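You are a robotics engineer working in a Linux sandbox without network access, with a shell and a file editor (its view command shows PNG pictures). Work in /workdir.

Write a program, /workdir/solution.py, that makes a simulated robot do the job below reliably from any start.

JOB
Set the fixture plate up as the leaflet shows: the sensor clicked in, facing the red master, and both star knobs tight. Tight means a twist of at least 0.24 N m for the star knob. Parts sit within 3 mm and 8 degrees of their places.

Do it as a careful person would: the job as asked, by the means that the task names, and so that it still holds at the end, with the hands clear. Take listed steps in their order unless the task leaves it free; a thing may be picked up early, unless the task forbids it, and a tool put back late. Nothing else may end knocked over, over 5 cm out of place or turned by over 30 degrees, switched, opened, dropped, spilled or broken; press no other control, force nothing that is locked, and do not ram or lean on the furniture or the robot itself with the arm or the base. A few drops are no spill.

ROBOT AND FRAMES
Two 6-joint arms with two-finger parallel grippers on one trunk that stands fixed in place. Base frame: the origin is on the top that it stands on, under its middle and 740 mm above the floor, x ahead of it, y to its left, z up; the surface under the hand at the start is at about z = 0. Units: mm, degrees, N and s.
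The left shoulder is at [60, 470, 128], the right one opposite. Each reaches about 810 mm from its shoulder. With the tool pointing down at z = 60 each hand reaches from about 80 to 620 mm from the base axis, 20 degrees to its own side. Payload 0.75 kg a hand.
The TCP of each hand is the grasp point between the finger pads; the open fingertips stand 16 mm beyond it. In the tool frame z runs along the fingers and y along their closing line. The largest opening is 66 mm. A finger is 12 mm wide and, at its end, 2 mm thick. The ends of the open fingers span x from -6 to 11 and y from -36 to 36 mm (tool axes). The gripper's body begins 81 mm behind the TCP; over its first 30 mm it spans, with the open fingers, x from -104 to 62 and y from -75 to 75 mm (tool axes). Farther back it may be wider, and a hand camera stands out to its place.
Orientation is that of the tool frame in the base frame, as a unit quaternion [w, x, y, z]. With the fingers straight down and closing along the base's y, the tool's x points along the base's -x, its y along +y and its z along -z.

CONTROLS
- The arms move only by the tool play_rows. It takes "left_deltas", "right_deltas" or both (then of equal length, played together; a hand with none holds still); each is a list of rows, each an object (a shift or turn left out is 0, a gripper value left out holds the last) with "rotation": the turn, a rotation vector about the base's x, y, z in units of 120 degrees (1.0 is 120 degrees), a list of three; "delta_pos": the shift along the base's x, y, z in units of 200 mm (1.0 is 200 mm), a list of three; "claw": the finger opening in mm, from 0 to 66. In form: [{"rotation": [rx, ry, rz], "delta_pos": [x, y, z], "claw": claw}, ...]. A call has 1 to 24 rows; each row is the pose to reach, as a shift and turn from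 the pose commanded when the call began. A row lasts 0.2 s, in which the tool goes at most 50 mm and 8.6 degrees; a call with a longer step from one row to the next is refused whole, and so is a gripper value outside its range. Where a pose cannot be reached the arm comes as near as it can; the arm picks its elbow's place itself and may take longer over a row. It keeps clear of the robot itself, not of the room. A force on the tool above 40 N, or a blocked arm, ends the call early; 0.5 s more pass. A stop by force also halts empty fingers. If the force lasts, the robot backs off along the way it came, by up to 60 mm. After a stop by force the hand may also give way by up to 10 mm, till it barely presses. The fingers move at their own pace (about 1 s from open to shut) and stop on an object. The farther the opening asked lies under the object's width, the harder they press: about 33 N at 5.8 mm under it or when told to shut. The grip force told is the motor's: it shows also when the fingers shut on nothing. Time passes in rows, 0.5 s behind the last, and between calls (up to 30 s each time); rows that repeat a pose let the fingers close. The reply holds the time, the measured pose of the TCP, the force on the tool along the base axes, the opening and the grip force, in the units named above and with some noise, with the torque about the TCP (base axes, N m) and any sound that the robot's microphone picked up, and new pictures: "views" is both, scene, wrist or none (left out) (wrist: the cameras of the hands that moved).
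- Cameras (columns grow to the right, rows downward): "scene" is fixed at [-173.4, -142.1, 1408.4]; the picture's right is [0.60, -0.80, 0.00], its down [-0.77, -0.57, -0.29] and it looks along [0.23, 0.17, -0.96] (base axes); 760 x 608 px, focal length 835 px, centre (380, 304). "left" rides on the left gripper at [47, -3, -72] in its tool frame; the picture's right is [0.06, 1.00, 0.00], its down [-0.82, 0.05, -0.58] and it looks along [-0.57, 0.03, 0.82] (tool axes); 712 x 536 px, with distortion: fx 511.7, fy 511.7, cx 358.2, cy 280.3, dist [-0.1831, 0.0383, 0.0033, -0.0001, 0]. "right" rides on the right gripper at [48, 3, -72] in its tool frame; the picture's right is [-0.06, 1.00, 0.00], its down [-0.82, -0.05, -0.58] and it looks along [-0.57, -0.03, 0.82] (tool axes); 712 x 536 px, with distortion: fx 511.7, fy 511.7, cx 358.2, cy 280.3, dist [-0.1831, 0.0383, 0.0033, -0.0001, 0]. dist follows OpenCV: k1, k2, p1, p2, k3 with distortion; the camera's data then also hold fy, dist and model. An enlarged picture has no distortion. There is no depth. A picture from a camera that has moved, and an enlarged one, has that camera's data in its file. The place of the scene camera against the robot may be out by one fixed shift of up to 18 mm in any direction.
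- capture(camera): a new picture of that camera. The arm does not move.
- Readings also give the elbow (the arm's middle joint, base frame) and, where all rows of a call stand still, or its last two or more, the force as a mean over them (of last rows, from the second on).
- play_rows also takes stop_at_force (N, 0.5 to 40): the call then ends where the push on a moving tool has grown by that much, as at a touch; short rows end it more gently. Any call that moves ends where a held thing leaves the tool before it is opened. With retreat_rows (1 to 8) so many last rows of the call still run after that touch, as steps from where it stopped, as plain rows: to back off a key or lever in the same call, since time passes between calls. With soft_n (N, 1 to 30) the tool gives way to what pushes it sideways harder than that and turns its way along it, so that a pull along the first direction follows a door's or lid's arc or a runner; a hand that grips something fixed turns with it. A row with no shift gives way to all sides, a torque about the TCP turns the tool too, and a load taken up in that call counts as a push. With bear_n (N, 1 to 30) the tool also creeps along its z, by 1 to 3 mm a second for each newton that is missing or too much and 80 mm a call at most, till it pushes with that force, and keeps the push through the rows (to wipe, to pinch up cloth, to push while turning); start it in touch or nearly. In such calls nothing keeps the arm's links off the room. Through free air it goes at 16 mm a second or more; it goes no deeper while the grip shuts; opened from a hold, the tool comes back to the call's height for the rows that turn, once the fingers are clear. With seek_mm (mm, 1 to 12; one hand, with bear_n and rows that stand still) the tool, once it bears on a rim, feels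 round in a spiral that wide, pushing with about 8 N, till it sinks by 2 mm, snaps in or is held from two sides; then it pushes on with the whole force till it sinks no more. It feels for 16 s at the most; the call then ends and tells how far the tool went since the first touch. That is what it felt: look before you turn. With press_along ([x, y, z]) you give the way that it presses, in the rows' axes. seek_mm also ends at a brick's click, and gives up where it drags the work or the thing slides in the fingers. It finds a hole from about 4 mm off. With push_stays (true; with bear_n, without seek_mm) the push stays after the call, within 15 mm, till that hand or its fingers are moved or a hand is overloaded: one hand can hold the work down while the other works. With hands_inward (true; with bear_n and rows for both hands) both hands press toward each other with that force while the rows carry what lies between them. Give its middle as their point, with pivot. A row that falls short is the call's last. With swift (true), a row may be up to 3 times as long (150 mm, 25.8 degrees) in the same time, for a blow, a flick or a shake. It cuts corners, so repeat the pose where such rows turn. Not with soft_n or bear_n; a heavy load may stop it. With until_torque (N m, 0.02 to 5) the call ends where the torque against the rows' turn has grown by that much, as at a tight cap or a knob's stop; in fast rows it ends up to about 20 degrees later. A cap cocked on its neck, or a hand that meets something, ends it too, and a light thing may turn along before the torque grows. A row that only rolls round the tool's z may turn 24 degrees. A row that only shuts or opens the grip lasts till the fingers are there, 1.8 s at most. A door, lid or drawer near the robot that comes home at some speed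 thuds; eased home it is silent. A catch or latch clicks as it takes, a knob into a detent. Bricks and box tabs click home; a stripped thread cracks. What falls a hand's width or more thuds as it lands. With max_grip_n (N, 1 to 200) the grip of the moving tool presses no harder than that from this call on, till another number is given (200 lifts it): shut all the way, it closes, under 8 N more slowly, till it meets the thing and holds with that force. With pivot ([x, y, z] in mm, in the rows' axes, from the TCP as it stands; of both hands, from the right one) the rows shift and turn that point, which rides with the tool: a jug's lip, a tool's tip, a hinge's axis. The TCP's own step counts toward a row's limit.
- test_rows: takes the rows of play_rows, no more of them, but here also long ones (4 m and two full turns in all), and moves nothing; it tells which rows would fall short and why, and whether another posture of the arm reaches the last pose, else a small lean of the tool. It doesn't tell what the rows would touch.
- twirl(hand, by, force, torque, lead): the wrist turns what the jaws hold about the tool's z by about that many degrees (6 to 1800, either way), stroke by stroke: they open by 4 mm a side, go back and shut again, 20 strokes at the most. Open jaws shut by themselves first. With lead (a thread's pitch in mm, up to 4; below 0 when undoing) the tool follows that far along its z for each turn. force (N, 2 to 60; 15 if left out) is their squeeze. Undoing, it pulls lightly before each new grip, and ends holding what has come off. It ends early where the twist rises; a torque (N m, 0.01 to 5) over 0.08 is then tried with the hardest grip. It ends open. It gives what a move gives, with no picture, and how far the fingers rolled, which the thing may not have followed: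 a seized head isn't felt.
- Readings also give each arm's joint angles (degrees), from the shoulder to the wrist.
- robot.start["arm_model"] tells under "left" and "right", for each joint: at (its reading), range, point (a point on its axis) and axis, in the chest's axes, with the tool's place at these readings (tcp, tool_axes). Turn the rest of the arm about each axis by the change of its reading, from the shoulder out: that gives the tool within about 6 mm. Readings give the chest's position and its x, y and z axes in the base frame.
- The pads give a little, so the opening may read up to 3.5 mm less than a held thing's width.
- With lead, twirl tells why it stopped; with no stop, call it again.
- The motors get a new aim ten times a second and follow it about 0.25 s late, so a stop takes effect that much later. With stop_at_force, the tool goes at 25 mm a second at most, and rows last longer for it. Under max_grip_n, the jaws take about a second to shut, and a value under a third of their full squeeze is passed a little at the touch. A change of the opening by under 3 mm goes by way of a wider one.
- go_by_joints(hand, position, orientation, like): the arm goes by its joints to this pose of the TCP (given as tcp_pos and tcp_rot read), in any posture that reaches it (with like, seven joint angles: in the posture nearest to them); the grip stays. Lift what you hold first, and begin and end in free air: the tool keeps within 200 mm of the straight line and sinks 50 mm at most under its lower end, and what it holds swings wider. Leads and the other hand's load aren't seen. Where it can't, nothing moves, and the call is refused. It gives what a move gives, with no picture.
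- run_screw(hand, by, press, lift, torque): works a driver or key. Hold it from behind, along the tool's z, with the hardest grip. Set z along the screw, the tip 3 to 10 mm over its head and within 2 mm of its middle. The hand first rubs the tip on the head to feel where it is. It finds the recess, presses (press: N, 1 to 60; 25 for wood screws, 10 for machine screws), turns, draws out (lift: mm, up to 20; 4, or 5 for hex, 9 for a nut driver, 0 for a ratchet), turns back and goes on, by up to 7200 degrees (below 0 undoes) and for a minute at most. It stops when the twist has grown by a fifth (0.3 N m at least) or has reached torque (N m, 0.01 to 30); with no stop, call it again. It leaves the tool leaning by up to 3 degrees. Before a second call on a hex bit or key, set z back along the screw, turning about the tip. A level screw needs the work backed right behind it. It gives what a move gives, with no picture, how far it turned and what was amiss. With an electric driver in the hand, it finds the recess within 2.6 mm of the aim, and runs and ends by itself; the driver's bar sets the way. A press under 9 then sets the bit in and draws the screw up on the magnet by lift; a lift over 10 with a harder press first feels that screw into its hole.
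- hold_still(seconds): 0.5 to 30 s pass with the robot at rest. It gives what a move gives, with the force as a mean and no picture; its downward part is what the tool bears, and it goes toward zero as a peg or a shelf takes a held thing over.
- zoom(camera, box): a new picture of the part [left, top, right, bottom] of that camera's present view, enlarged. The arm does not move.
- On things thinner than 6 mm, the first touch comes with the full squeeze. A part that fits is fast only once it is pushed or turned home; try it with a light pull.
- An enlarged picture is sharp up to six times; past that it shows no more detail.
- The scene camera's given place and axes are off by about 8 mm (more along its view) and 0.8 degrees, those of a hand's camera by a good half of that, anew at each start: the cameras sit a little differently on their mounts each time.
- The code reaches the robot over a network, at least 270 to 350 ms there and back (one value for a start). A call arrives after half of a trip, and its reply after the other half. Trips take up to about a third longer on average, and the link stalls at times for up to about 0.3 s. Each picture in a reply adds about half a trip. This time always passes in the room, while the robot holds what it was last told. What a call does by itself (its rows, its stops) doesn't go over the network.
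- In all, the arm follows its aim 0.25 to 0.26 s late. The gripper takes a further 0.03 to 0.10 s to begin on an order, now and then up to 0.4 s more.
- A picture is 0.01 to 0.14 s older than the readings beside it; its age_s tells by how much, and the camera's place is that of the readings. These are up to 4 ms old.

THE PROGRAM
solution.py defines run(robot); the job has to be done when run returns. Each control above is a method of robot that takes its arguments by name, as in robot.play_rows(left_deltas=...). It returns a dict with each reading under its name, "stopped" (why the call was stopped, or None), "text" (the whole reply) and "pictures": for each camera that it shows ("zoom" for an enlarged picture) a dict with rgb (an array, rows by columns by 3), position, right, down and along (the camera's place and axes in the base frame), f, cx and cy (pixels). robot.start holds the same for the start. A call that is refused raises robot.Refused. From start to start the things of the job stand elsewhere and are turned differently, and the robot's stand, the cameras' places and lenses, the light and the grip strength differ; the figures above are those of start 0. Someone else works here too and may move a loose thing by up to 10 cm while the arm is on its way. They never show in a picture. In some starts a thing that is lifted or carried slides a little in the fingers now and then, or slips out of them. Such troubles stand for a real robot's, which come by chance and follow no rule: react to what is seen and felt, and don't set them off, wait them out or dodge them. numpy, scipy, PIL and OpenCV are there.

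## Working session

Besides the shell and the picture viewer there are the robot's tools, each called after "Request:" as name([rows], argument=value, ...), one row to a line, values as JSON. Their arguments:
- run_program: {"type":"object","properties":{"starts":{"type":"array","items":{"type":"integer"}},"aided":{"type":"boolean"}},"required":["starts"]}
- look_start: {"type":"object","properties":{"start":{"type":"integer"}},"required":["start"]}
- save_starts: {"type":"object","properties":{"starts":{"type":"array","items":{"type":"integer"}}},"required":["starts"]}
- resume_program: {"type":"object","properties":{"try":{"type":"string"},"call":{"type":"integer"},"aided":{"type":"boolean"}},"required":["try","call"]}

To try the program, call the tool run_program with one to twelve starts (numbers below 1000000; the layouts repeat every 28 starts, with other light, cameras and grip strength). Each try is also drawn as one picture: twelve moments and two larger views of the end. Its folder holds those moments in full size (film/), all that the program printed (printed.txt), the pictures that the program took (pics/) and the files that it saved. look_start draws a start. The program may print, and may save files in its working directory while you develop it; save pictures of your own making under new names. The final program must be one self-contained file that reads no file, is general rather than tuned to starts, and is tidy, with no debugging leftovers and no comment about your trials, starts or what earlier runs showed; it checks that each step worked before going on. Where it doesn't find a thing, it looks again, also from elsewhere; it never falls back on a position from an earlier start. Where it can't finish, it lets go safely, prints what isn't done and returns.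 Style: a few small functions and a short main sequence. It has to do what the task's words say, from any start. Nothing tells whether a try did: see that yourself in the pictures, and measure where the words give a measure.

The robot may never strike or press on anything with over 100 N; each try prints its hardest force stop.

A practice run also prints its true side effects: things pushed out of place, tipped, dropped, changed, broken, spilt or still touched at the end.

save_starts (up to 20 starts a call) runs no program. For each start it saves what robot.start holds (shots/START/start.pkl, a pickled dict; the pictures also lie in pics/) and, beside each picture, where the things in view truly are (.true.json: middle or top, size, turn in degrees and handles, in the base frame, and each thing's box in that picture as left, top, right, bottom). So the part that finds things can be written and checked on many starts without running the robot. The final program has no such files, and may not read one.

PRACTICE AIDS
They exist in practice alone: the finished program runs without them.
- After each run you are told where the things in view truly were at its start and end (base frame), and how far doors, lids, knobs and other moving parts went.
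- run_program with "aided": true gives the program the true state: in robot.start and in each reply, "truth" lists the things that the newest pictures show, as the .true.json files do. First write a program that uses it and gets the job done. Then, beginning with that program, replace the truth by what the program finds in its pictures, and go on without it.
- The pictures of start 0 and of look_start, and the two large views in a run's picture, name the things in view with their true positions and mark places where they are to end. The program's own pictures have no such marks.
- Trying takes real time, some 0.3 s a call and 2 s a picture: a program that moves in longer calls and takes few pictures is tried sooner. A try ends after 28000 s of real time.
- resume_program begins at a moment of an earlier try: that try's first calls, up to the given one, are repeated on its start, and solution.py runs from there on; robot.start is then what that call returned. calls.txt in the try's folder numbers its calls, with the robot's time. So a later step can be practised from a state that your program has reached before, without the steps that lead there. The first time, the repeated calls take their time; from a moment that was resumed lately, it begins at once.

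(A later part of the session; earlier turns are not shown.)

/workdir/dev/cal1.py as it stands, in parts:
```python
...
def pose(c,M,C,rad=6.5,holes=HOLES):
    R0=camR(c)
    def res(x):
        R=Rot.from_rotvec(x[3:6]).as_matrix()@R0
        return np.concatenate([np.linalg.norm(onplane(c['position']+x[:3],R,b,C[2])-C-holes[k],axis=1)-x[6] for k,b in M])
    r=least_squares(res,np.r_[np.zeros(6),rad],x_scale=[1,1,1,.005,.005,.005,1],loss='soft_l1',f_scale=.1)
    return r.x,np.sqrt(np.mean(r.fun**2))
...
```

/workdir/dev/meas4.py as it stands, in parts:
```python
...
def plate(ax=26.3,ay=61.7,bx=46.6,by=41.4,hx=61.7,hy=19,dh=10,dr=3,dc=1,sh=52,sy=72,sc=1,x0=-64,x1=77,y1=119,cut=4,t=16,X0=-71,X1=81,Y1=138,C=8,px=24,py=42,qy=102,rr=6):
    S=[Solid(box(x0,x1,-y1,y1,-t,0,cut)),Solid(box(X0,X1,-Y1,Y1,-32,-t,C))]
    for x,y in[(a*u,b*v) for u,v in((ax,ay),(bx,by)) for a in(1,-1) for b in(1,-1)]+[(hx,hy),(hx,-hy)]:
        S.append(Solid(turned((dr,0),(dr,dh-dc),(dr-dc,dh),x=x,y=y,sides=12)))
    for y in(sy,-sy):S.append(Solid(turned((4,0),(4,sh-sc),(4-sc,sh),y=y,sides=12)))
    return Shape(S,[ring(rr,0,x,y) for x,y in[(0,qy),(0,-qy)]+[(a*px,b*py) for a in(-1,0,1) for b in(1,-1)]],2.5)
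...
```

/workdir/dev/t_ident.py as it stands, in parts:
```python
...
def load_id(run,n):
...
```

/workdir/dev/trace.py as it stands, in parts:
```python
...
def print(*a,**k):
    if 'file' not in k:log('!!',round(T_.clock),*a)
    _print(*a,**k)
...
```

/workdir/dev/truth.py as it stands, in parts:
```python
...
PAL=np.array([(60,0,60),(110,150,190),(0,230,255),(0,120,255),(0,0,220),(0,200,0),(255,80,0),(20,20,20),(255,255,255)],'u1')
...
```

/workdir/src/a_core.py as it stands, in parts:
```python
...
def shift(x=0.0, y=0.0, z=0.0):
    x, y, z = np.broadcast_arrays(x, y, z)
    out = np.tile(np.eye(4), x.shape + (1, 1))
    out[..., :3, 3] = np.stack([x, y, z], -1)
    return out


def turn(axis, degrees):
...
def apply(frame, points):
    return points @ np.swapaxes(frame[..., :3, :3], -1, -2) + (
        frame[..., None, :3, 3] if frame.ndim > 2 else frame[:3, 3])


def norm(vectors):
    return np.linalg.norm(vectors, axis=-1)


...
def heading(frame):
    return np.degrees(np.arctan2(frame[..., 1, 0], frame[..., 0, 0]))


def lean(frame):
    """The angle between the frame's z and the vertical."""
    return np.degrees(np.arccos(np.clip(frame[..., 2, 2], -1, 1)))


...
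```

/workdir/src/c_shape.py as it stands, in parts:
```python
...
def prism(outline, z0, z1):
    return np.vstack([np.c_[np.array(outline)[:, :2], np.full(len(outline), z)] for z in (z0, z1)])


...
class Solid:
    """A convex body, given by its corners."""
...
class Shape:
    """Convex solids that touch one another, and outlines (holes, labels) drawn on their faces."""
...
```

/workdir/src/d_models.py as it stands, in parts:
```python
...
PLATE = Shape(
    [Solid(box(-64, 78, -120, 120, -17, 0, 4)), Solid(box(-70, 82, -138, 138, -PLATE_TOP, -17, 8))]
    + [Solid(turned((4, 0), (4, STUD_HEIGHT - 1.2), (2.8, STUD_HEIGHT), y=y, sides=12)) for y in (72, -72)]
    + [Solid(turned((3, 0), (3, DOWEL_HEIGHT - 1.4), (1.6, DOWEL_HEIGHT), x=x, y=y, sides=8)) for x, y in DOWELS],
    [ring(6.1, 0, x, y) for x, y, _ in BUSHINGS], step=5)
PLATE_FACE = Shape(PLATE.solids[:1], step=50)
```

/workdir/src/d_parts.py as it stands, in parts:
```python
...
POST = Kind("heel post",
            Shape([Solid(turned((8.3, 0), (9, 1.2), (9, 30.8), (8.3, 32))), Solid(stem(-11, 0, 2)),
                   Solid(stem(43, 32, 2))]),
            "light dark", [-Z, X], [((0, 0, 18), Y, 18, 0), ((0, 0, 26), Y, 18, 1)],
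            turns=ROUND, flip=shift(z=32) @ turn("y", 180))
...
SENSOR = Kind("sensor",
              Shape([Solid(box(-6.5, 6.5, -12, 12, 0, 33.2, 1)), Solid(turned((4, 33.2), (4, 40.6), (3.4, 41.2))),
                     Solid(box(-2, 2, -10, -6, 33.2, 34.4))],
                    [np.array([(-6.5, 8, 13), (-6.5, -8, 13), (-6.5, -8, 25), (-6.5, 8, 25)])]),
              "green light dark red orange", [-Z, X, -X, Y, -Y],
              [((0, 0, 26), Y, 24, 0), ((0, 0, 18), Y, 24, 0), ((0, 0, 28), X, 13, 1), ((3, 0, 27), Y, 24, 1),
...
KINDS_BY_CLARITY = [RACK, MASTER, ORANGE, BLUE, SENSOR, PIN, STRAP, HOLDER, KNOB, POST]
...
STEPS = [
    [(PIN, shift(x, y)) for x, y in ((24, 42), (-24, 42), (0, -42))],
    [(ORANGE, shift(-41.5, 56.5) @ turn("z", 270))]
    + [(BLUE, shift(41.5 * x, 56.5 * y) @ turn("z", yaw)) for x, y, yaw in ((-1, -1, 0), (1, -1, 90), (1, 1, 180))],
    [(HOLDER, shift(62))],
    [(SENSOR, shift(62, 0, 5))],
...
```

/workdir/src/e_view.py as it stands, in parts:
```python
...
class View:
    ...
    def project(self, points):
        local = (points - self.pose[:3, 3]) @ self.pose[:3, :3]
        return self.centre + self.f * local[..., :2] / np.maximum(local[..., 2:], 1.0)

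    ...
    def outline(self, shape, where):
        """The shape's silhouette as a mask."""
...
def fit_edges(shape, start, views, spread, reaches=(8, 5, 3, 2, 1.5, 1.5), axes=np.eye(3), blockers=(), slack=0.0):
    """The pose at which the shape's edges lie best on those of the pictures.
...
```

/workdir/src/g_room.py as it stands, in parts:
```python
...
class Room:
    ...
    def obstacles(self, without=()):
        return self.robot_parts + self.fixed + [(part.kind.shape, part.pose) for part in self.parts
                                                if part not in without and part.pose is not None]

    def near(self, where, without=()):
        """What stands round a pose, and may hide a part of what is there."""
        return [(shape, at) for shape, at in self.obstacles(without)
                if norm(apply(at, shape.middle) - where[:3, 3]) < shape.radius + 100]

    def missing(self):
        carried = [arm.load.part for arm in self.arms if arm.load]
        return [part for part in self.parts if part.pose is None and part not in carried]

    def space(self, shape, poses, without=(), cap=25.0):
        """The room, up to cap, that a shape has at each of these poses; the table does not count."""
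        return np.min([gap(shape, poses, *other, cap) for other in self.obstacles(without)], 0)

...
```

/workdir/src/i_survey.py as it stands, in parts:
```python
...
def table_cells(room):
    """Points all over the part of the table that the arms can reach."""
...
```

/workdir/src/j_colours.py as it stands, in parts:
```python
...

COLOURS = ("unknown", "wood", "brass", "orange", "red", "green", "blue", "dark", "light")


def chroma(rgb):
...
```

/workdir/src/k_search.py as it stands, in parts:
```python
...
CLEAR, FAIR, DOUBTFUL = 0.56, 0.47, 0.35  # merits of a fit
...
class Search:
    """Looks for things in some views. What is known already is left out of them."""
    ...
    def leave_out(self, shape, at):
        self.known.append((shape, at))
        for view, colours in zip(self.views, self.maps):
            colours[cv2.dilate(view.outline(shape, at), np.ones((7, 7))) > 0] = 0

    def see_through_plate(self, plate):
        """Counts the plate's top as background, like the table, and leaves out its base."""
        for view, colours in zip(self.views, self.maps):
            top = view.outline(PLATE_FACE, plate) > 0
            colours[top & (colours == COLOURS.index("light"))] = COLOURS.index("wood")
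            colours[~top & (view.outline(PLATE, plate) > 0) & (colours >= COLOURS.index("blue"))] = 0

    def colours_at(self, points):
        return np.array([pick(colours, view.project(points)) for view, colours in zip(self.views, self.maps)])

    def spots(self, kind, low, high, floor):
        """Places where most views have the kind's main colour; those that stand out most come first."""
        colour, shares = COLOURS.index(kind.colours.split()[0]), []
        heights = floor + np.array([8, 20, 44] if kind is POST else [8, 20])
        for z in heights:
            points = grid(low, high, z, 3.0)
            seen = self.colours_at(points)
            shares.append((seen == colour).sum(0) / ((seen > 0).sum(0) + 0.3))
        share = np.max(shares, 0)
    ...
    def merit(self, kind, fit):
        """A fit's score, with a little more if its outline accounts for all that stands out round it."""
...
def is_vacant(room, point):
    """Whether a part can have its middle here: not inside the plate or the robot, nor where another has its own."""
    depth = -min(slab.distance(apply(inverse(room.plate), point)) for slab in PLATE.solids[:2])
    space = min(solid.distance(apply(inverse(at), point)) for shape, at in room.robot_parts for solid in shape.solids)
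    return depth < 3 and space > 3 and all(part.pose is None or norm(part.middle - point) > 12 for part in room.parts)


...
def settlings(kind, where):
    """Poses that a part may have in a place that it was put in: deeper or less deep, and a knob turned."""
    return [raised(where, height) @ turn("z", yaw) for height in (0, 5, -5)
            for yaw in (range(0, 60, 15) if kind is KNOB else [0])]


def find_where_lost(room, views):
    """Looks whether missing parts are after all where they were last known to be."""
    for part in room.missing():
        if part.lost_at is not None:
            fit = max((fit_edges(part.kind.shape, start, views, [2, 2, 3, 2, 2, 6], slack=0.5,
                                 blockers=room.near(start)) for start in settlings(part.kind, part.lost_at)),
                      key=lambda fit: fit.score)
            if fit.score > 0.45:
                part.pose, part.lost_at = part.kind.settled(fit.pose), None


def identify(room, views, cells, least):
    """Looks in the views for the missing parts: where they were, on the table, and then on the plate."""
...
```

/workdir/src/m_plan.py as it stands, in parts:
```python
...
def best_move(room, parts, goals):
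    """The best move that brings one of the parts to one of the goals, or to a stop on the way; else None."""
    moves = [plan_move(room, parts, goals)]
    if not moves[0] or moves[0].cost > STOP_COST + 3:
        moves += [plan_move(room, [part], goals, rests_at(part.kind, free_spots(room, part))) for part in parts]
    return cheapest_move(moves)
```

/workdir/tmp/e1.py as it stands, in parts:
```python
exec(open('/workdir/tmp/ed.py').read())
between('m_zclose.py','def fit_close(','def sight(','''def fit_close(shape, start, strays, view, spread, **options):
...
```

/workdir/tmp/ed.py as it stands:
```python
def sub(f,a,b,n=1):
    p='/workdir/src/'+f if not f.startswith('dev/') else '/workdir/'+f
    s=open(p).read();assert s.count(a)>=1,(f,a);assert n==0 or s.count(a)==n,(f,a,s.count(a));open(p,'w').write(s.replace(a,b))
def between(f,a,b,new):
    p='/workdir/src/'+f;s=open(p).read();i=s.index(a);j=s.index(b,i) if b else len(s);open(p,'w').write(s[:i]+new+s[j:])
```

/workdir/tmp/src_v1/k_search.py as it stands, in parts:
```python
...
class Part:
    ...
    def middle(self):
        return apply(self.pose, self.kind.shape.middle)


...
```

```bash
cd /workdir; export OMP_NUM_THREADS=1 OPENBLAS_NUM_THREADS=1; cat > tmp/c3.py <<'E'
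exec(open('/workdir/dev/t_ident.py').read())
rows=[]
for run,n,P in(('029_start171',4,(320,141,41)),('029_start172',5,(300,102,48)),('029_start172',15,(300,102,48)),('029_start172',15,(300,-102,48)),('029_start182',3,(362,-6,58))):
    room,V=load_id(run,n);P=np.array(P,float)
    print(run,room.plate[:3,3],heading(room.plate),[(p.kind.name,None if p.pose is None else p.middle,p.seat is not None) for p in room.parts if p.kind in(POST,SENSOR)])
    s=Search(V,[(sh,at) for sh,at in room.obstacles() if sh is not PLATE]);s.see_through_plate(room.plate)
    ims=[]
    for i,v in enumerate(V[:5]):
        x,y=v.project(P);cr=lambda im:cv2.resize(cv2.getRectSubPix(im,(130,130),(float(x),float(y))),(195,195),interpolation=cv2.INTER_NEAREST)
        ims.append(np.hstack([cr(np.ascontiguousarray(v.rgb[...,::-1])),cr(PAL[s.maps[i]])]))
    rows.append(np.hstack((ims+[np.zeros((195,390,3),'u1')]*5)[:4]))
cv2.imwrite('tmp/c3.png',np.vstack(rows))
E
python3 tmp/c3.py; sed -n 186,236p runs/029_start172/log.txt | cut -c1-190;  sed -n 248,268p runs/029_start172/log.txt | cut -c1-190
```

```text
029_start171 [302.06  58.41  32.  ] 1.114129604345398 [('sensor', array([364.04,  59.62,  57.6 ]), True), ('heel post', array([241.25, 217.7 ,  11.45]), False), ('heel post', None, False)]
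029_start172 [250.83 -50.1   32.  ] 0.4013241073850535 [('sensor', array([312.83, -49.67,  57.6 ]), True), ('heel post', None, False), ('heel post', array([ 42.44, 249.34,  27.  ]), False)]
029_start172 [250.83 -50.1   32.  ] 0.4013241073850535 [('sensor', array([312.83, -49.67,  57.6 ]), True), ('heel post', array([ 251.54, -152.1 ,   48.  ]), True), ('heel post', None, False)]
029_start172 [250.83 -50.1   32.  ] 0.4013241073850535 [('sensor', array([312.83, -49.67,  57.6 ]), True), ('heel post', array([ 251.54, -152.1 ,   48.  ]), True), ('heel post', None, False)]
029_start182 [299.82  -0.65  32.  ] -0.3002840857003837 [('sensor', None, False), ('heel post', array([185.71,  39.28,  27.  ]), False), ('heel post', array([118.  , 175.52,  27.  ]), False)]
  withdraw 1.70 [0.7 -0.9 -0.8]
  took 16.90 16.90
!! 1091 TEST: letting go of the heel post
!! 1093 Step 5: the heel post has left the left hand.
   lost? 0.23 320
   lost? 0.20 322
   lost? 0.27 322
identify 4 1117 0.56 2 views 1 s post NONE
   lost? 0.24 627
   lost? 0.20 621
   lost? 0.24 629
identify 5 1137 0.47 4 views 4 s post NONE
   lost? 0.25 721
   lost? 0.20 706
   lost? 0.20 752
identify 6 1257 0.47 26 views 15 s post NONE
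   lost? 0.19 879
   lost? 0.18 864
   lost? 0.18 913
identify 7 1375 0.35 47 views 28 s post NONE
== 1375 heel post left final 0.49 [42.4 249.3 11.0] 0 > [250.1 51.9 32.0] 0 tilt 8 8 w 18
  sight 0.76 110 [0.2 -0.4 0.7] [-0.0 -0.1 -0.7] #61
  sight 0.76 115 [-0.1 -0.0 0.3] [-0.0 0.0 -0.3] #62
  creep [0.6 0.3 0.3] [0.2 0.5 -0.5]
  withdraw 3.80 [0.4 -0.4 0.0]
  took 16.60 16.60
  measure_load 0.70 84 [0.2 -0.5 -0.5] [0.9 -0.3 -0.0] #63
  plate_in 0.65 177 [-0.4 0.4 0.1] [-0.1 -0.0 0.1] #64
  1438 play_rows {} [-5.1 -9.1 18.3] [-1.2 -0.7 -1.5] F [0.4 -2.1 3.7] w 16.70 q6 -135.46 stopped in row 1 (left hand): the force on the tool passed its limit at 41 N (the readings are from 
!! 1438 Step 5: the left arm was stopped: stopped in row 1 (left hand): the force on the tool passed its limit at 41 N (the readings are from after the stop); the commanded pose is now the m
put_aside
  may True 8 120 [122.3 -3.3 30.8] 39
  creep [0.3 0.5 0.9] [-0.7 -0.3 0.1]
  1468 play_rows {'bear_n': 2} [-127.5 -60.2 -22.2] [0.0 -1.2 -135.4] F [-0.3 -0.7 1.3] w 16.70 q6 -21.02 None stops so far: 1, the hardest at 41 N
  withdraw 2.20 [0.9 -2.0 0.1]
   lost? 0.16 308
   lost? 0.16 305
   lost? 0.17 305
identify 8 1511 0.56 2 views 1 s post NONE
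   lost? 0.22 569
   lost? 0.17 568
   lost? 0.24 565
identify 9 1542 0.47 4 views 3 s post[110.0 17.5 9.0]90
  may True 8 120 [122.0 -2.6 31.6] 27
== 1577 heel post right final 0.82 [120.6 -0.1 11.0] 0 > [251.5 -152.1 32.0] 0 tilt 8 8 w 18
  sight 0.19 96 [-2.2 6.3 0.0] [0.2 0.0 -0.2] #65
!! 1585 Step 5: the heel post is not seen where it was.
   lost? 0.26 207
   lost? 0.25 210
   lost? 0.33 202
identify 10 1607 0.56 2 views 2 s post NONE
identify 13 2004 0.35 45 views 16 s post NONE
  may True 38 -58 [113.5 11.8 19.2] 27
  may True 38 -58 [113.5 11.8 19.2] 27
== 2004 heel post right final 14.03 [101.6 31.1 9.0] 90 > [251.5 -152.1 32.0] 0 tilt 38 52 w 18
  sight 0.71 150 [-0.0 -0.3 0.6] [0.3 0.2 0.6] #66
  sight 0.73 146 [0.0 -0.1 -0.0] [-0.0 -0.2 0.0] #67
  creep [-0.3 -0.1 0.7] [0.1 -0.2 0.2]
  withdraw 2.20 [-0.0 -0.0 -0.3]
  took 16.30 16.30
  measure_load 0.69 99 [0.7 0.2 0.4] [0.9 0.6 0.0] #68
  plate_in 0.59 487 [0.6 0.2 0.2] [0.0 0.3 -0.2] #69
  creep [-0.5 -0.5 -1.8] [-0.2 0.3 -0.2]
  2138 play_rows {'bear_n': 4} [0.6 0.2 1.2] [0.2 0.2 0.0] F [-3.1 -6.8 10.5] w 16.80 q6 45.20 None stops so far: 1, the hardest at 41 N
  2142 play_rows {'bear_n': 12} [0.6 0.4 1.2] [0.4 0.2 -0.1] F [-3.6 -7.4 12.7] w 16.80 q6 44.63 None stops so far: 1, the hardest at 41 N
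  withdraw 1.50 [-0.3 -0.1 0.5]
  plate_in 0.67 334 [0.7 0.4 0.4] [-0.1 0.3 -0.1] #70
  check_seated 0.75 144 [0.2 0.2 -0.0] [0.1 -0.2 -0.1] #71
   lost? 0.00 311
   lost? 0.00 310
   lost? 0.00 313
identify 14 2174 0.56 2 views 3 s post NONE
```

View /workdir/tmp/c3.png

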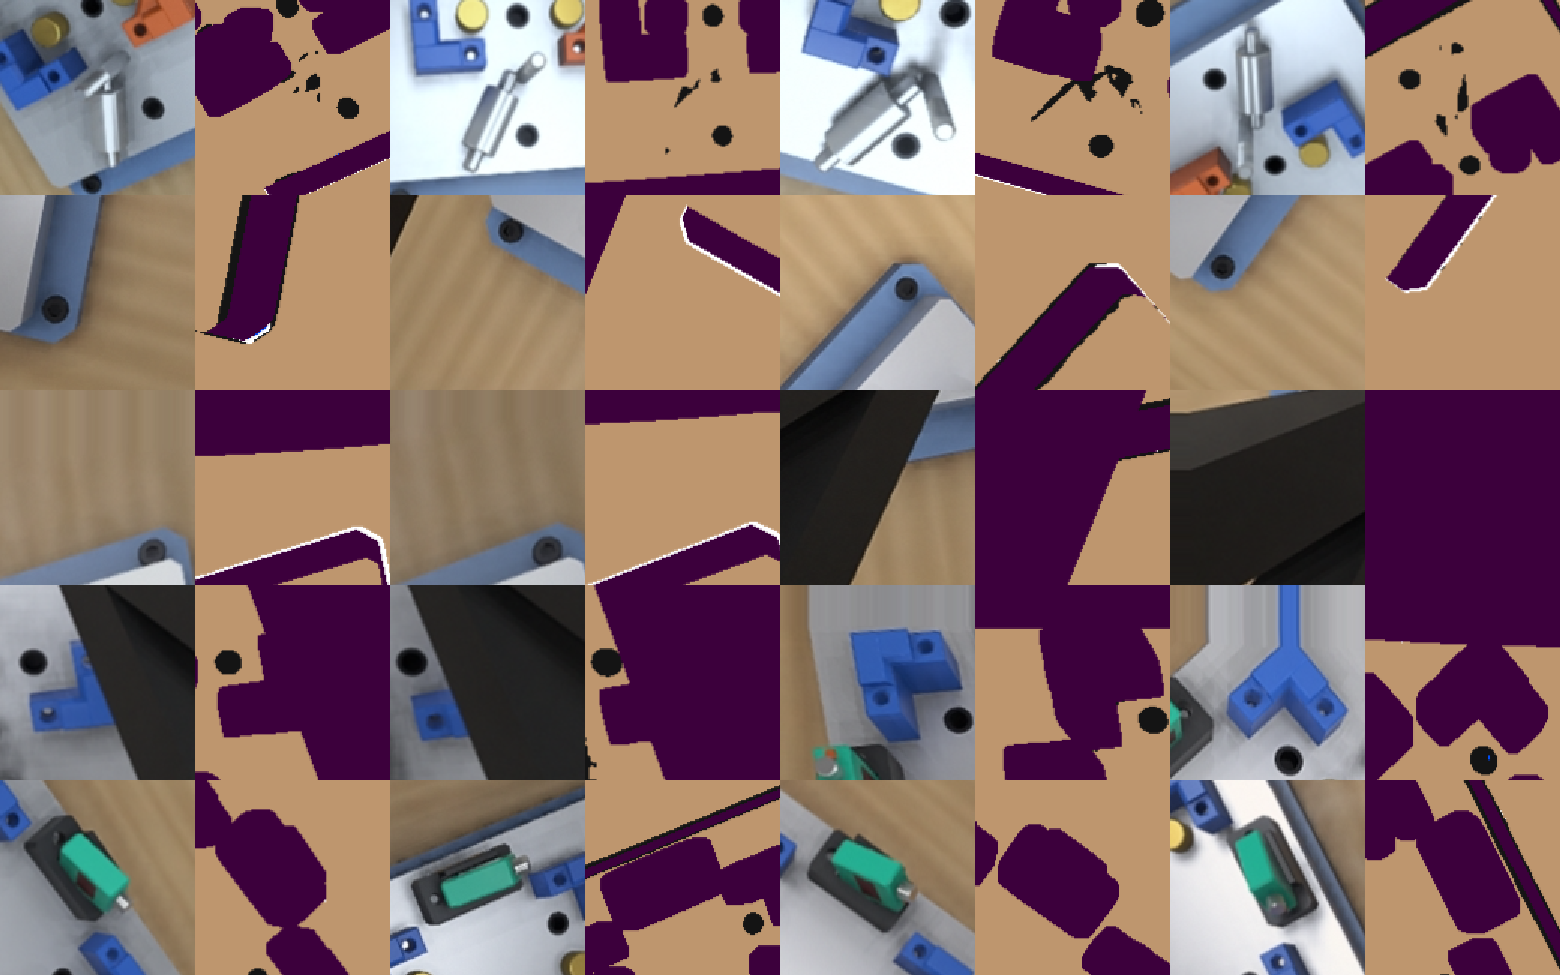

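```bash
cd /workdir; export OMP_NUM_THREADS=1 OPENBLAS_NUM_THREADS=1; cat tmp/tid.py; for r in 169 170 173 174 175 176 177 178 179 180 181 183 184; do [ -d runs/029_start$r ] && { echo "=== $r"; grep -E '^(!!|identify|drag_clear|put_aside)' runs/029_start$r/log.txt | tail -n +2 | cut -c1-110 | grep -v 'has left the' | awk '{printf "%s ; ", $0} END{print ""}' | sed 's/identify //g; s/ views//g; s/TEST: letting go of the/DROP/g' | cut -c1-1500; }; done
```

```text
exec(open('dev/t_ident.py').read())
import re
for run in sys.argv[1:]:
    run=run.split('/')[-1];out=''
    for l in open(f'runs/{run}/log.txt'):
        m=re.match(r'identify (\d+) \d+ (\d+) views \d+ s (.*)',l)
        if not m:continue
        n=int(m[1]);room,V=load_id(run,n);miss=room.missing();t=time.time()
        for a in room.arms:
            if a.wood is None:a.wood=wood_chroma([v for v in V if v.arm is a],table_cells(room))
        old=re.findall(r'(\w+)(?: NONE|\[(.*?)\](\d+))',m[3]);rec=[]
        ad=adopt
        def adopt(room,search,kind,fit,least,ad=ad):
            k=len(room.missing());me=search.merit(kind,fit);ad(room,search,kind,fit,least)
            if len(room.missing())<k:rec.append((kind,apply(fit.pose,kind.shape.middle),me,least))
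        identify(room,V,table_cells(room),DOUBTFUL);adopt=ad
        O=[(o[0],np.array(o[1].split(),float)) for o in old if o[1]];s=''
        for kind,mid,me,least in rec:
            same=any(o[0]==kind.name.split()[-1] and norm(o[1]-mid)<8 for o in O)
            if not same or me<CLEAR or n>1:s+=f' {"" if same else "NEW "}{kind.name.split()[-1]}{mid.round().astype(int).tolist()} {me:.2f};'
        for o in O:
            if not any(o[0]==k.name.split()[-1] and norm(o[1]-mid)<8 for k,mid,_,_ in rec):s+=f' GONE {o[0]}{o[1].round().astype(int).tolist()};'
        if s or room.missing():out+=f'{run} {n} ({len(V)} views, {time.time()-t:.0f} s){s} missing {[p.kind.name for p in room.missing()]}\n'
    print(out or run+' same\n',end='',flush=True)
=== 169
!! 471 Step 1: the rest pin has slid too far in the fingers. ; put_aside ; !! 515 Step 1: the rest pin is not seen where it was. ; 2 528 0.56 2 1 s pin[100.0 -42.8 12.0]180 ; !! 1138 DROP heel post ; 3 1162 0.56 2 1 s post NONE ; 4 1196 0.47 5 1 s post NONE ; 5 1306 0.47 27 14 s post[368.1 500.3 9.0]90 ; 
=== 173
!! 312 DROP rest pin ; 2 324 0.56 2 1 s pin[320.2 -136.6 36.4]100 ; drag_clear ; !! 588 Step 1: no arm could bring a rest pin to its seat from where it was. ; 3 595 0.56 2 0 s pin[320.3 -136.8 38.3]101 ; drag_clear ; !! 622 Step 1: the rest pin is not seen where it was. ; 4 637 0.56 2 1 s pin NONE ; 5 655 0.47 5 3 s pin NONE ; 6 775 0.47 29 7 s pin NONE ; 7 891 0.35 50 8 s pin[323.3 -136.7 41.3]90 ; !! 934 Step 1: the rest pin is not seen where it was. ; 8 950 0.56 2 1 s pin[323.5 -137.4 42.9]129 ; !! 1526 DROP sensor holder ; 9 1551 0.56 2 7 s holder[362.3 -92.7 39.3]153 ; !! 1646 Step 3: the sensor holder lies otherwise than it seemed. ; !! 1724 Step 3: the sensor holder is not seen where it was. ; 10 1757 0.56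 2 1 s holder[109.7 58.3 7.9]151 ; !! 2060 DROP heel post ; 11 2080 0.56 2 2 s post[271.2 60.9 12.4]105 ; !! 2259 Step 5: the heel post is not seen where it was. ; 12 2277 0.56 2 2 s post[177.8 -36.4 9.0]90 ; !! 2898 The fixture is set up. ; 
=== 174
!! 339 DROP rest pin ; 2 357 0.56 2 1 s pin NONE ; 3 382 0.47 5 1 s pin[307.0 -20.9 40.5]90 ; !! 407 Step 1: the rest pin is not seen where it was. ; 4 428 0.56 2 0 s pin[496.2 346.3 8.0]90 ; !! 992 DROP sensor holder ; 5 1035 0.56 3 3 s holder[346.0 0.1 38.8]149 ; drag_clear ; !! 1262 Step 3: no arm could bring a sensor holder to its seat from where it was. ; 6 1286 0.56 2 1 s holder[350.9 -1.4 42.9]91 ; drag_clear ; !! 1338 Step 3: no arm could bring a sensor holder to its seat from where it was. ; 7 1368 0.56 2 1 s holder[323.5 -17.6 42.9]89 ; !! 1854 DROP heel post ; 8 1893 0.56 3 6 s post NONE ; 9 1926 0.47 5 14 s post NONE ; 10 2114 0.47 27 18 s post NONE ; 11 2299 0.35 49 12 s post[236.5 382.3 9.0]90 ; 12 2375 0.56 2 4 s post[271.6 178.8 9.0]90 ; !! 2450 Step 5: the heel post does not sit in the fingers as it was taken. ; put_aside ; !! 2543 Step 5: the heel post is not seen where it was. ; 13 2558 0.56 2 1 s post[77.2 93.9 3.1]88 ; drag_clear ; !! 2754 Step 5: no arm could bring a heel post to its seat from where it was. ; 14 2785 0.56 5 10 s post[87.0 83.5 9.0]90 post NONE ; 15 2812 0.47 7 4 s post NONE ; 16 2977 0.47 29 7 s post[268.6 177.1 9.0]90 ; !! 4015 The fixture is set up. ; 
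=== 176
!! 840 DROP sensor holder ; 2 856 0.56 2 1 s holder[461.6 -88.5 12.0]90 ; !! 900 Step 3: the fingers shut to 52.9 mm on the sensor holder. ; drag_clear ; !! 945 Step 3: no arm could bring a sensor holder to its seat from where it was. ; 3 960 0.56 2 1 s holder[422.8 -102.5 12.0]90 ; !! 977 Step 3: the sensor holder lies otherwise than it seemed. ; !! 998 Step 3: the sensor holder lies otherwise than it seemed. ; !! 1044 Step 3: the sensor holder does not sit in the fingers as it was taken. ; put_aside ; !! 1617 DROP master ; 4 1649 0.56 2 2 s master[296.7 -100.3 72.8]9 ; !! 2472 The fixture is set up. ; 
=== 177
!! 316 Step 1: the rest pin is not seen where it was. ; 2 328 0.56 2 1 s pin[105.0 225.5 8.0]90 ; !! 534 Step 1: the rest pin is not seen where it was. ; 3 554 0.56 2 0 s pin[79.9 -60.7 4.3]90 ; !! 739 DROP orange corner locator ; 4 764 0.56 2 1 s locator[245.1 62.9 49.1]90 ; !! 827 Step 2: the orange corner locator lies otherwise than it seemed. ; !! 1571 DROP clamp strap ; 5 1608 0.56 2 2 s strap[327.3 -190.7 6.0]0 ; !! 2449 The fixture is set up. ; 
=== 178
!! 770 Step 3: the sensor holder is not seen where it was. ; 2 793 0.56 2 1 s holder[323.9 352.3 13.7]0 ; !! 830 DROP sensor holder ; 3 848 0.56 2 1 s holder[353.6 3.4 40.4]150 ; drag_clear ; !! 904 Step 3: no arm could bring a sensor holder to its seat from where it was. ; 4 919 0.56 2 2 s holder[353.8 -2.3 43.7]90 ; drag_clear ; !! 989 Step 3: no arm could bring a sensor holder to its seat from where it was. ; 5 1013 0.56 2 1 s holder[325.4 5.7 43.5]91 ; 6 1336 0.56 2 2 s post NONE ; 7 1346 0.47 4 1 s post[456.3 295.1 9.0]90 ; !! 1381 DROP heel post ; !! 1394 Step 5: it is still between the fingers. ; 8 1402 0.56 2 9 s post NONE ; 9 1429 0.47 4 13 s post NONE ; 10 1592 0.47 27 20 s post NONE ; 11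 1773 0.35 48 9 s post[302.9 122.5 32.8]4 ; !! 1808 Step 5: the heel post is not seen where it was. ; 12 1826 0.56 2 2 s post NONE ; 13 1840 0.47 4 16 s post NONE ; 14 2025 0.47 27 25 s post NONE ; 15 2207 0.35 47 19 s post NONE ; 16 2344 0.56 2 1 s post[268.5 205.1 9.0]90 ; !! 2547 DROP master ; 17 2583 0.56 2 4 s master[302.6 0.4 69.8]0 ; !! 3426 The fixture is set up. ; 
=== 179
!! 324 DROP rest pin ; 2 352 0.56 2 1 s pin[254.4 74.7 40.0]90 ; !! 417 Step 1: the rest pin is not seen in its seat. ; 3 436 0.56 2 0 s pin[253.4 55.7 37.2]1 ; !! 952 Step 2: the fingers shut to 36.8 mm on the blue corner locator. ; !! 1260 DROP heel post ; 4 1281 0.56 2 1 s post[254.3 295.0 9.0]90 ; !! 1503 DROP master ; !! 1523 Step 6: it is still between the fingers. ; 5 1544 0.56 2 4 s master[250.8 94.0 75.6]7 ; !! 2489 The fixture is set up. ; 
=== 180
!! 544 DROP orange corner locator ; 2 566 0.56 2 2 s locator[150.9 94.6 12.0]180 ; !! 1113 DROP heel post ; 3 1133 0.56 2 9 s post NONE ; 4 1153 0.47 4 2 s post[254.3 167.6 9.0]90 ; !! 1427 DROP clamp strap ; 5 1439 0.56 2 1 s strap[162.5 -85.1 6.0]0 ; !! 2032 The fixture is set up. ; 
=== 181
!! 874 DROP sensor ; 2 896 0.56 2 1 s sensor[289.3 -102.1 39.2]89 ; !! 1006 DROP heel post ; 3 1022 0.56 2 4 s post NONE ; 4 1042 0.47 4 1 s post NONE ; 5 1145 0.47 24 7 s post[355.2 496.3 27.0]0 ; !! 1807 The fixture is set up. ; 
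```

```bash
cd /workdir; export OMP_NUM_THREADS=1 OPENBLAS_NUM_THREADS=1; cat > tmp/c4.py <<'E'
exec(open('/workdir/dev/t_ident.py').read())
rows=[]
for run,n,P in(('029_start171',4,(320,141,41)),('029_start172',5,(250,52,48)),('029_start174',9,(271,178,9)),('029_start178',9,(300,150,48)),('029_start178',13,(268,205,9)),('029_start180',3,(254,167,9)),('029_start182',3,(362,-6,58))):
    room,V=load_id(run,n);P=np.array(P,float)
    print(run,room.plate[:3,3],heading(room.plate))
    s=Search(V,[(sh,at) for sh,at in room.obstacles() if sh is not PLATE]);s.see_through_plate(room.plate)
    ims=[]
    for i,v in enumerate(V[:5]):
        x,y=v.project(P);cr=lambda im:cv2.resize(cv2.getRectSubPix(im,(140,140),(float(x),float(y))),(140,140),interpolation=cv2.INTER_NEAREST)
        ims.append(np.hstack([cr(np.ascontiguousarray(v.rgb[...,::-1])),cr(PAL[s.maps[i]])]))
    rows.append(np.hstack((ims+[np.zeros((140,280,3),'u1')]*5)[:4]))
cv2.imwrite('tmp/c3.png',np.vstack(rows))
E
python3 - <<'E'
exec(open('/workdir/tmp/ed.py').read())
sub('k_search.py','''        self.known.append((shape, at))
        for view, colours in zip(self.views, self.maps):
            colours[cv2.dilate(view.outline(shape, at), np.ones((7, 7))) > 0] = 0

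    def see_through_plate(self, plate):
        """Counts the plate's top as background, like the table, and leaves out its base."""
        for view, colours in zip(self.views, self.maps):
            top = view.outline(PLATE_FACE, plate) > 0
            colours[top & (colours == COLOURS.index("light"))] = COLOURS.index("wood")
            colours[~top & (view.outline(PLATE, plate) > 0) & (colours >= COLOURS.index("blue"))] = 0
''','''        self.known.append((shape, at))
        own = next((kind.colours for kind in KINDS_BY_CLARITY if kind.shape is shape), " ".join(COLOURS))
        self.blank(shape, at, own)

    def blank(self, shape, at, own=""):
        """Blanks a thing's outline, except where the bright colour of another thing shows in it."""
        table = np.uint8([i if name in BRIGHT and name not in own else 0 for i, name in enumerate(COLOURS)])
        for view, colours in zip(self.views, self.maps):
            inside = cv2.dilate(view.outline(shape, at), np.ones((7, 7))) > 0
            colours[inside] = table[colours[inside]]

    def see_through_plate(self, plate):
        """Counts the plate's top as background, like the table, where it looks smooth. Leaves out the rest of it."""
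        self.blank(PLATE_FITTINGS, plate)
        for view, colours in zip(self.views, self.maps):
            top, level = view.outline(PLATE_FACE, plate), cv2.GaussianBlur(view.rgb[..., 1], (3, 3), 0.7)
            rough = cv2.morphologyEx(level, cv2.MORPH_GRADIENT, np.ones((3, 3))) > 0.08 * level + 4
            rough = rough & (colours > 0) & cv2.erode(top, np.ones((9, 9)))
            smooth = top > cv2.morphologyEx(rough, cv2.MORPH_CLOSE, np.ones((9, 9)))
            colours[smooth & (colours == COLOURS.index("light"))] = COLOURS.index("wood")
            colours[(view.outline(PLATE, plate) > top) & (colours >= COLOURS.index("blue"))] = 0
''')
sub('j_colours.py','''"blue", "dark", "light")
''','''"blue", "dark", "light")
BRIGHT = ("brass", "green", "blue")
''')
sub('d_models.py','''PLATE_FACE = Shape(PLATE.solids[:1], step=50)
''','''PLATE_FACE = Shape(PLATE.solids[:1], step=50)
PLATE_FITTINGS = Shape(PLATE.solids[2:] + [Solid(prism(hole, -1, 0)) for hole in PLATE.marks], step=50)
''')
E
python3 tmp/c4.py
```

```text
029_start171 [302.06  58.41  32.  ] 1.114129604345398
029_start172 [250.83 -50.1   32.  ] 0.4013241073850535
029_start174 [295.84  -1.8   32.  ] -0.8487447587146013
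029_start178 [302.29   0.7   32.  ] 0.13916206908444623
029_start178 [302.29   0.7   32.  ] 0.13916206908444623
029_start180 [301.62  -0.36  32.  ] 0.2891693710924581
029_start182 [299.82  -0.65  32.  ] -0.3002840857003837
```

View /workdir/tmp/c3.png

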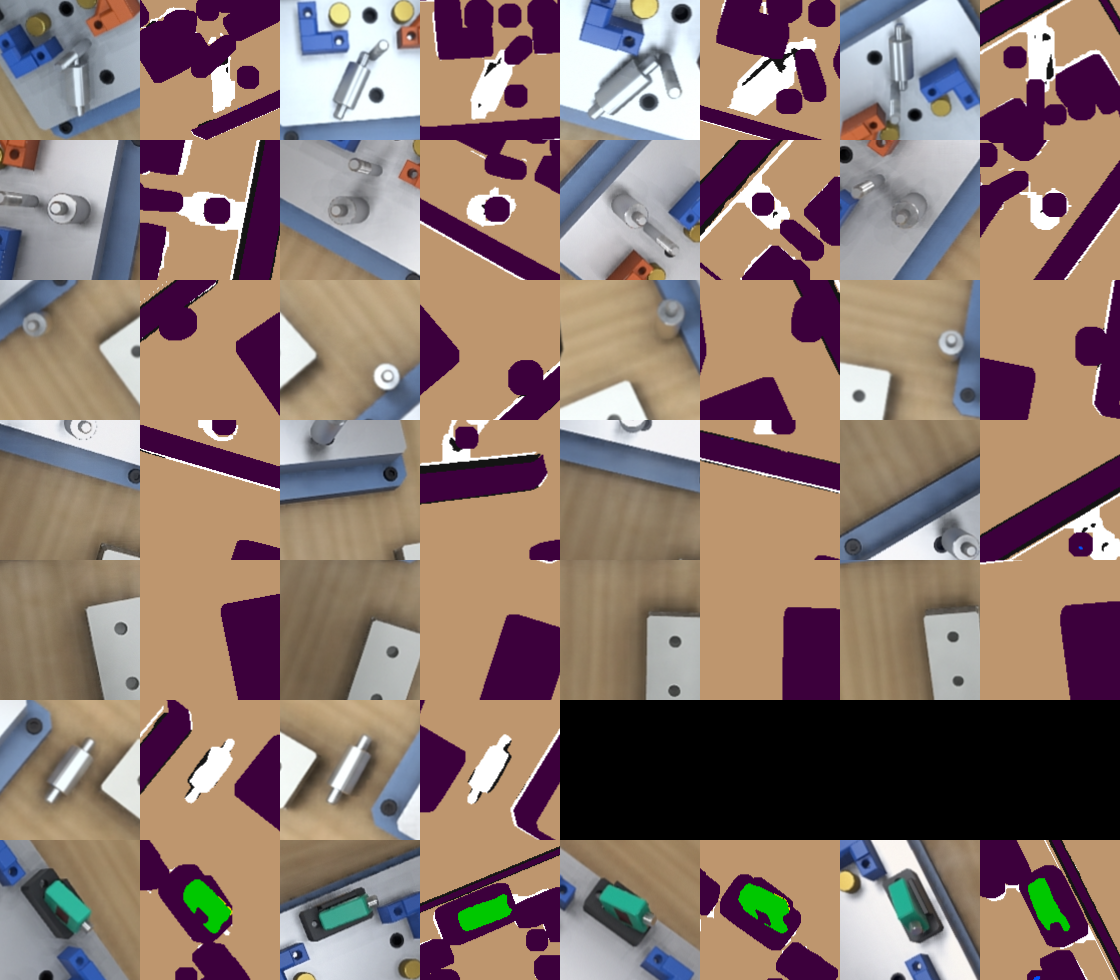

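```bash
cd /workdir; export OMP_NUM_THREADS=1 OPENBLAS_NUM_THREADS=1; python3 - <<'E'
exec(open('/workdir/tmp/ed.py').read())
sub('k_search.py','''    """Looks whether missing parts are after all where they were last known to be."""
    for part in room.missing():
        if part.lost_at is not None:
            fit = max((fit_edges(part.kind.shape, start, views, [2, 2, 3, 2, 2, 6], slack=0.5,
                                 blockers=room.near(start)) for start in settlings(part.kind, part.lost_at)),
                      key=lambda fit: fit.score)
            if fit.score > 0.45:
''','''    """Looks whether missing parts are after all where they were last known to be, or have fallen into a seat there."""
    for part in room.missing():
        if part.lost_at is not None:
            seats = [room.plate @ seat for step in STEPS for kind, seat in step if kind is part.kind]
            places = [place for place in [part.lost_at, *seats] if norm(place[:2, 3] - part.lost_at[:2, 3]) < 23]
            fit = max((fit_edges(part.kind.shape, start, views, [2, 2, 3, 2, 2, 6], slack=0.5,
                                 blockers=room.near(start))
                       for place in places for start in settlings(part.kind, place)), key=lambda fit: fit.score)
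            if fit.score > 0.45 and is_vacant(room, apply(fit.pose, part.kind.shape.middle)):
''')
E
cat > tmp/c5.py <<'E'
exec(open('/workdir/dev/t_ident.py').read())
CASES=[('171',3,(0,102)),('171',4,(0,102)),('172',4,(0,102)),('172',5,(0,102)),('174',8,(0,-102)),('174',9,(0,-102)),('174',10,(0,-102)),('178',8,(0,102)),('178',9,(0,102)),('178',12,(0,112)),('178',13,(0,112)),('180',3,(0,102)),('182',2,(62,0)),('182',3,(62,0)),('182',6,(62,0)),('182',7,(62,0)),('173',4,(20,-86)),('173',5,(20,-86)),('174',2,(0,-42))]
for run,n,xy in CASES:
    if len(sys.argv)>1 and run not in sys.argv[1:]:continue
    room,V=load_id('029_start'+run,n);miss=room.missing()
    for p in miss:p.lost_at=room.plate@shift(xy[0]+4,xy[1]-3,30)
    rec=[];ad=adopt
    def adopt(room,search,kind,fit,least,ad=ad):
        rec.append((round(search.merit(kind,fit),2),round(fit.score,2),apply(fit.pose,kind.shape.middle).round(),round(lean(fit.pose))));ad(room,search,kind,fit,least)
    t=time.time();table=table_cells(room);identify(room,V,table[norm(table[:,:2]-miss[0].lost_at[:2,3])<130],CLEAR if len(V)<4 else FAIR);adopt=ad
    print(run,n,len(V),round(time.time()-t),'s',[(p.kind.name,None if p.pose is None else (p.middle.round(),round(lean(p.pose)))) for p in miss],*[f'{a} {b} {c} {d} |' for a,b,c,d in sorted(rec,key=lambda r:-r[0])[:3]],flush=True)
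E
python3 tmp/c5.py
```

```text
171 3 2 0 s [('heel post', (array([320., 152.,  40.]), 90))] 0.67 0.64 [320. 152.  40.] 90 |
171 4 5 1 s [('heel post', (array([320., 153.,  40.]), 90))] 0.66 0.66 [320. 153.  40.] 90 |
172 4 2 0 s [('heel post', (array([250.,  52.,  49.]), 0))]
172 5 4 0 s [('heel post', (array([250.,  52.,  49.]), 0))]
174 8 3 1 s [('heel post', (array([294.,  93.,  59.]), 0))] 0.67 0.65 [294.  93.  59.] 0 |
174 9 5 1 s [('heel post', (array([294.,  93.,  60.]), 0))] 0.67 0.65 [294.  93.  60.] 0 |
174 10 27 3 s [('heel post', (array([295.,  93.,  59.]), 0))] 0.71 0.7 [295.  93.  59.] 0 |
178 8 2 0 s [('heel post', (array([310., 104.,  59.]), 0))] 0.7 0.74 [310. 104.  59.] 0 |
178 9 4 1 s [('heel post', (array([310., 104.,  60.]), 0))] 0.73 0.77 [310. 104.  60.] 0 |
178 12 2 0 s [('heel post', (array([310., 104.,  58.]), 0))] 0.72 0.76 [310. 104.  58.] 0 |
178 13 4 1 s [('heel post', (array([310., 104.,  59.]), 0))] 0.78 0.79 [310. 104.  59.] 0 |
180 3 2 5 s [('heel post', None)] 0.47 0.43 [254. 168.   9.] 90 | 0.47 0.43 [254. 168.   9.] 90 | 0.47 0.43 [254. 168.   9.] 90 |
182 2 2 3 s [('sensor', None)] 0.66 0.66 [365.  -9.  38.] 93 | 0.66 0.66 [365.  -9.  38.] 93 | 0.66 0.66 [365.  -9.  38.] 93 |
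182 3 4 1 s [('sensor', (array([365.,  -5.,  33.]), 98))] 0.57 0.59 [365.  -5.  33.] 98 |
182 6 2 4 s [('sensor', None)] 0.59 0.61 [360.  -8.  41.] 88 | 0.59 0.61 [360.  -8.  41.] 88 | 0.55 0.56 [365.   1.  49.] 105 |
182 7 4 4 s [('sensor', (array([365.,  -6.,  32.]), 86))] 0.55 0.58 [365.  -6.  32.] 86 | 0.55 0.58 [365.  -6.  32.] 86 | 0.52 0.56 [360.  -7.  38.] 104 |
173 4 2 0 s [('rest pin', None)] 0.34 0.44 [ 328. -144.   39.] 81 | 0.34 0.44 [ 328. -144.   39.] 81 | 0.14 0.23 [ 326. -138.   57.] 180 |
173 5 5 1 s [('rest pin', None)] 0.35 0.43 [ 323. -137.   42.] 90 | 0.35 0.43 [ 323. -137.   42.] 90 | 0.33 0.43 [ 324. -141.   51.] 90 |
174 2 2 0 s [('rest pin', None)] 0.2 0.45 [382.  21.  44.] 97 | 0.2 0.45 [382.  21.  44.] 97 |
```

```bash
cd /workdir; export OMP_NUM_THREADS=1 OPENBLAS_NUM_THREADS=1; cat > tmp/c6.py <<'E'
exec(open('/workdir/dev/t_ident.py').read())
rng=np.random.default_rng(0)
for n in(2,3):
    room,V=load_id('029_start182',n);F=[];t=time.time()
    for tilt in range(-90,91,15):
      for z in(45,52,58):
        st=shift(362,-6,z)@turn('x',tilt)@shift(*-SENSOR.shape.middle)
        F.append(fit_edges(SENSOR.shape,st,V,[4,4,4,12,12,10],(8,6,4,3,2,1.5),blockers=room.near(st),slack=.5))
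    print(time.time()-t)
    for f in sorted(F,key=lambda f:-f.score)[:8]:print(round(f.score,2),f.samples,apply(f.pose,SENSOR.shape.middle),round(lean(f.pose)),room.space(SENSOR.shape,f.pose[None]))
    p=room.missing()[0];p.pose=max(F,key=lambda f:f.score).pose
    m=best_move(room,[p],[room.plate@STEPS[3][0][1]]);print(m and (m.cost,m.final,m.width))
E
python3 tmp/c6.py
```

```text
1.1223502159118652
0.61 392 [361.95  -6.87  56.96] 61 [-6.66]
0.61 393 [361.94  -6.88  56.97] 60 [-6.66]
0.6 394 [361.84  -6.72  57.59] 61 [-6.56]
0.6 395 [361.86  -6.75  57.49] 61 [-6.58]
0.59 394 [361.86  -6.77  57.48] 60 [-6.6]
0.49 347 [362.31  -6.17  56.19] 69 [-6.85]
0.49 371 [362.46  -6.52  55.63] 67 [-6.75]
0.44 378 [361.87  -4.36  57.54] 109 [-6.]
None
2.293431043624878
0.58 856 [361.78  -6.44  58.08] 60 [-6.53]
0.58 856 [361.8   -6.49  57.91] 60 [-6.56]
0.58 858 [361.78  -6.54  57.99] 61 [-6.52]
0.56 867 [361.83  -6.43  57.84] 58 [-6.57]
0.46 761 [362.47  -7.21  56.08] 69 [-6.83]
0.45 710 [362.76  -6.62  55.26] 72 [-7.23]
0.44 763 [361.97  -6.24  57.15] 74 [-7.97]
0.41 920 [362.14  -5.07  58.14] 49 [-6.67]
(np.float64(27.059019163994087), False, np.int64(13))
```

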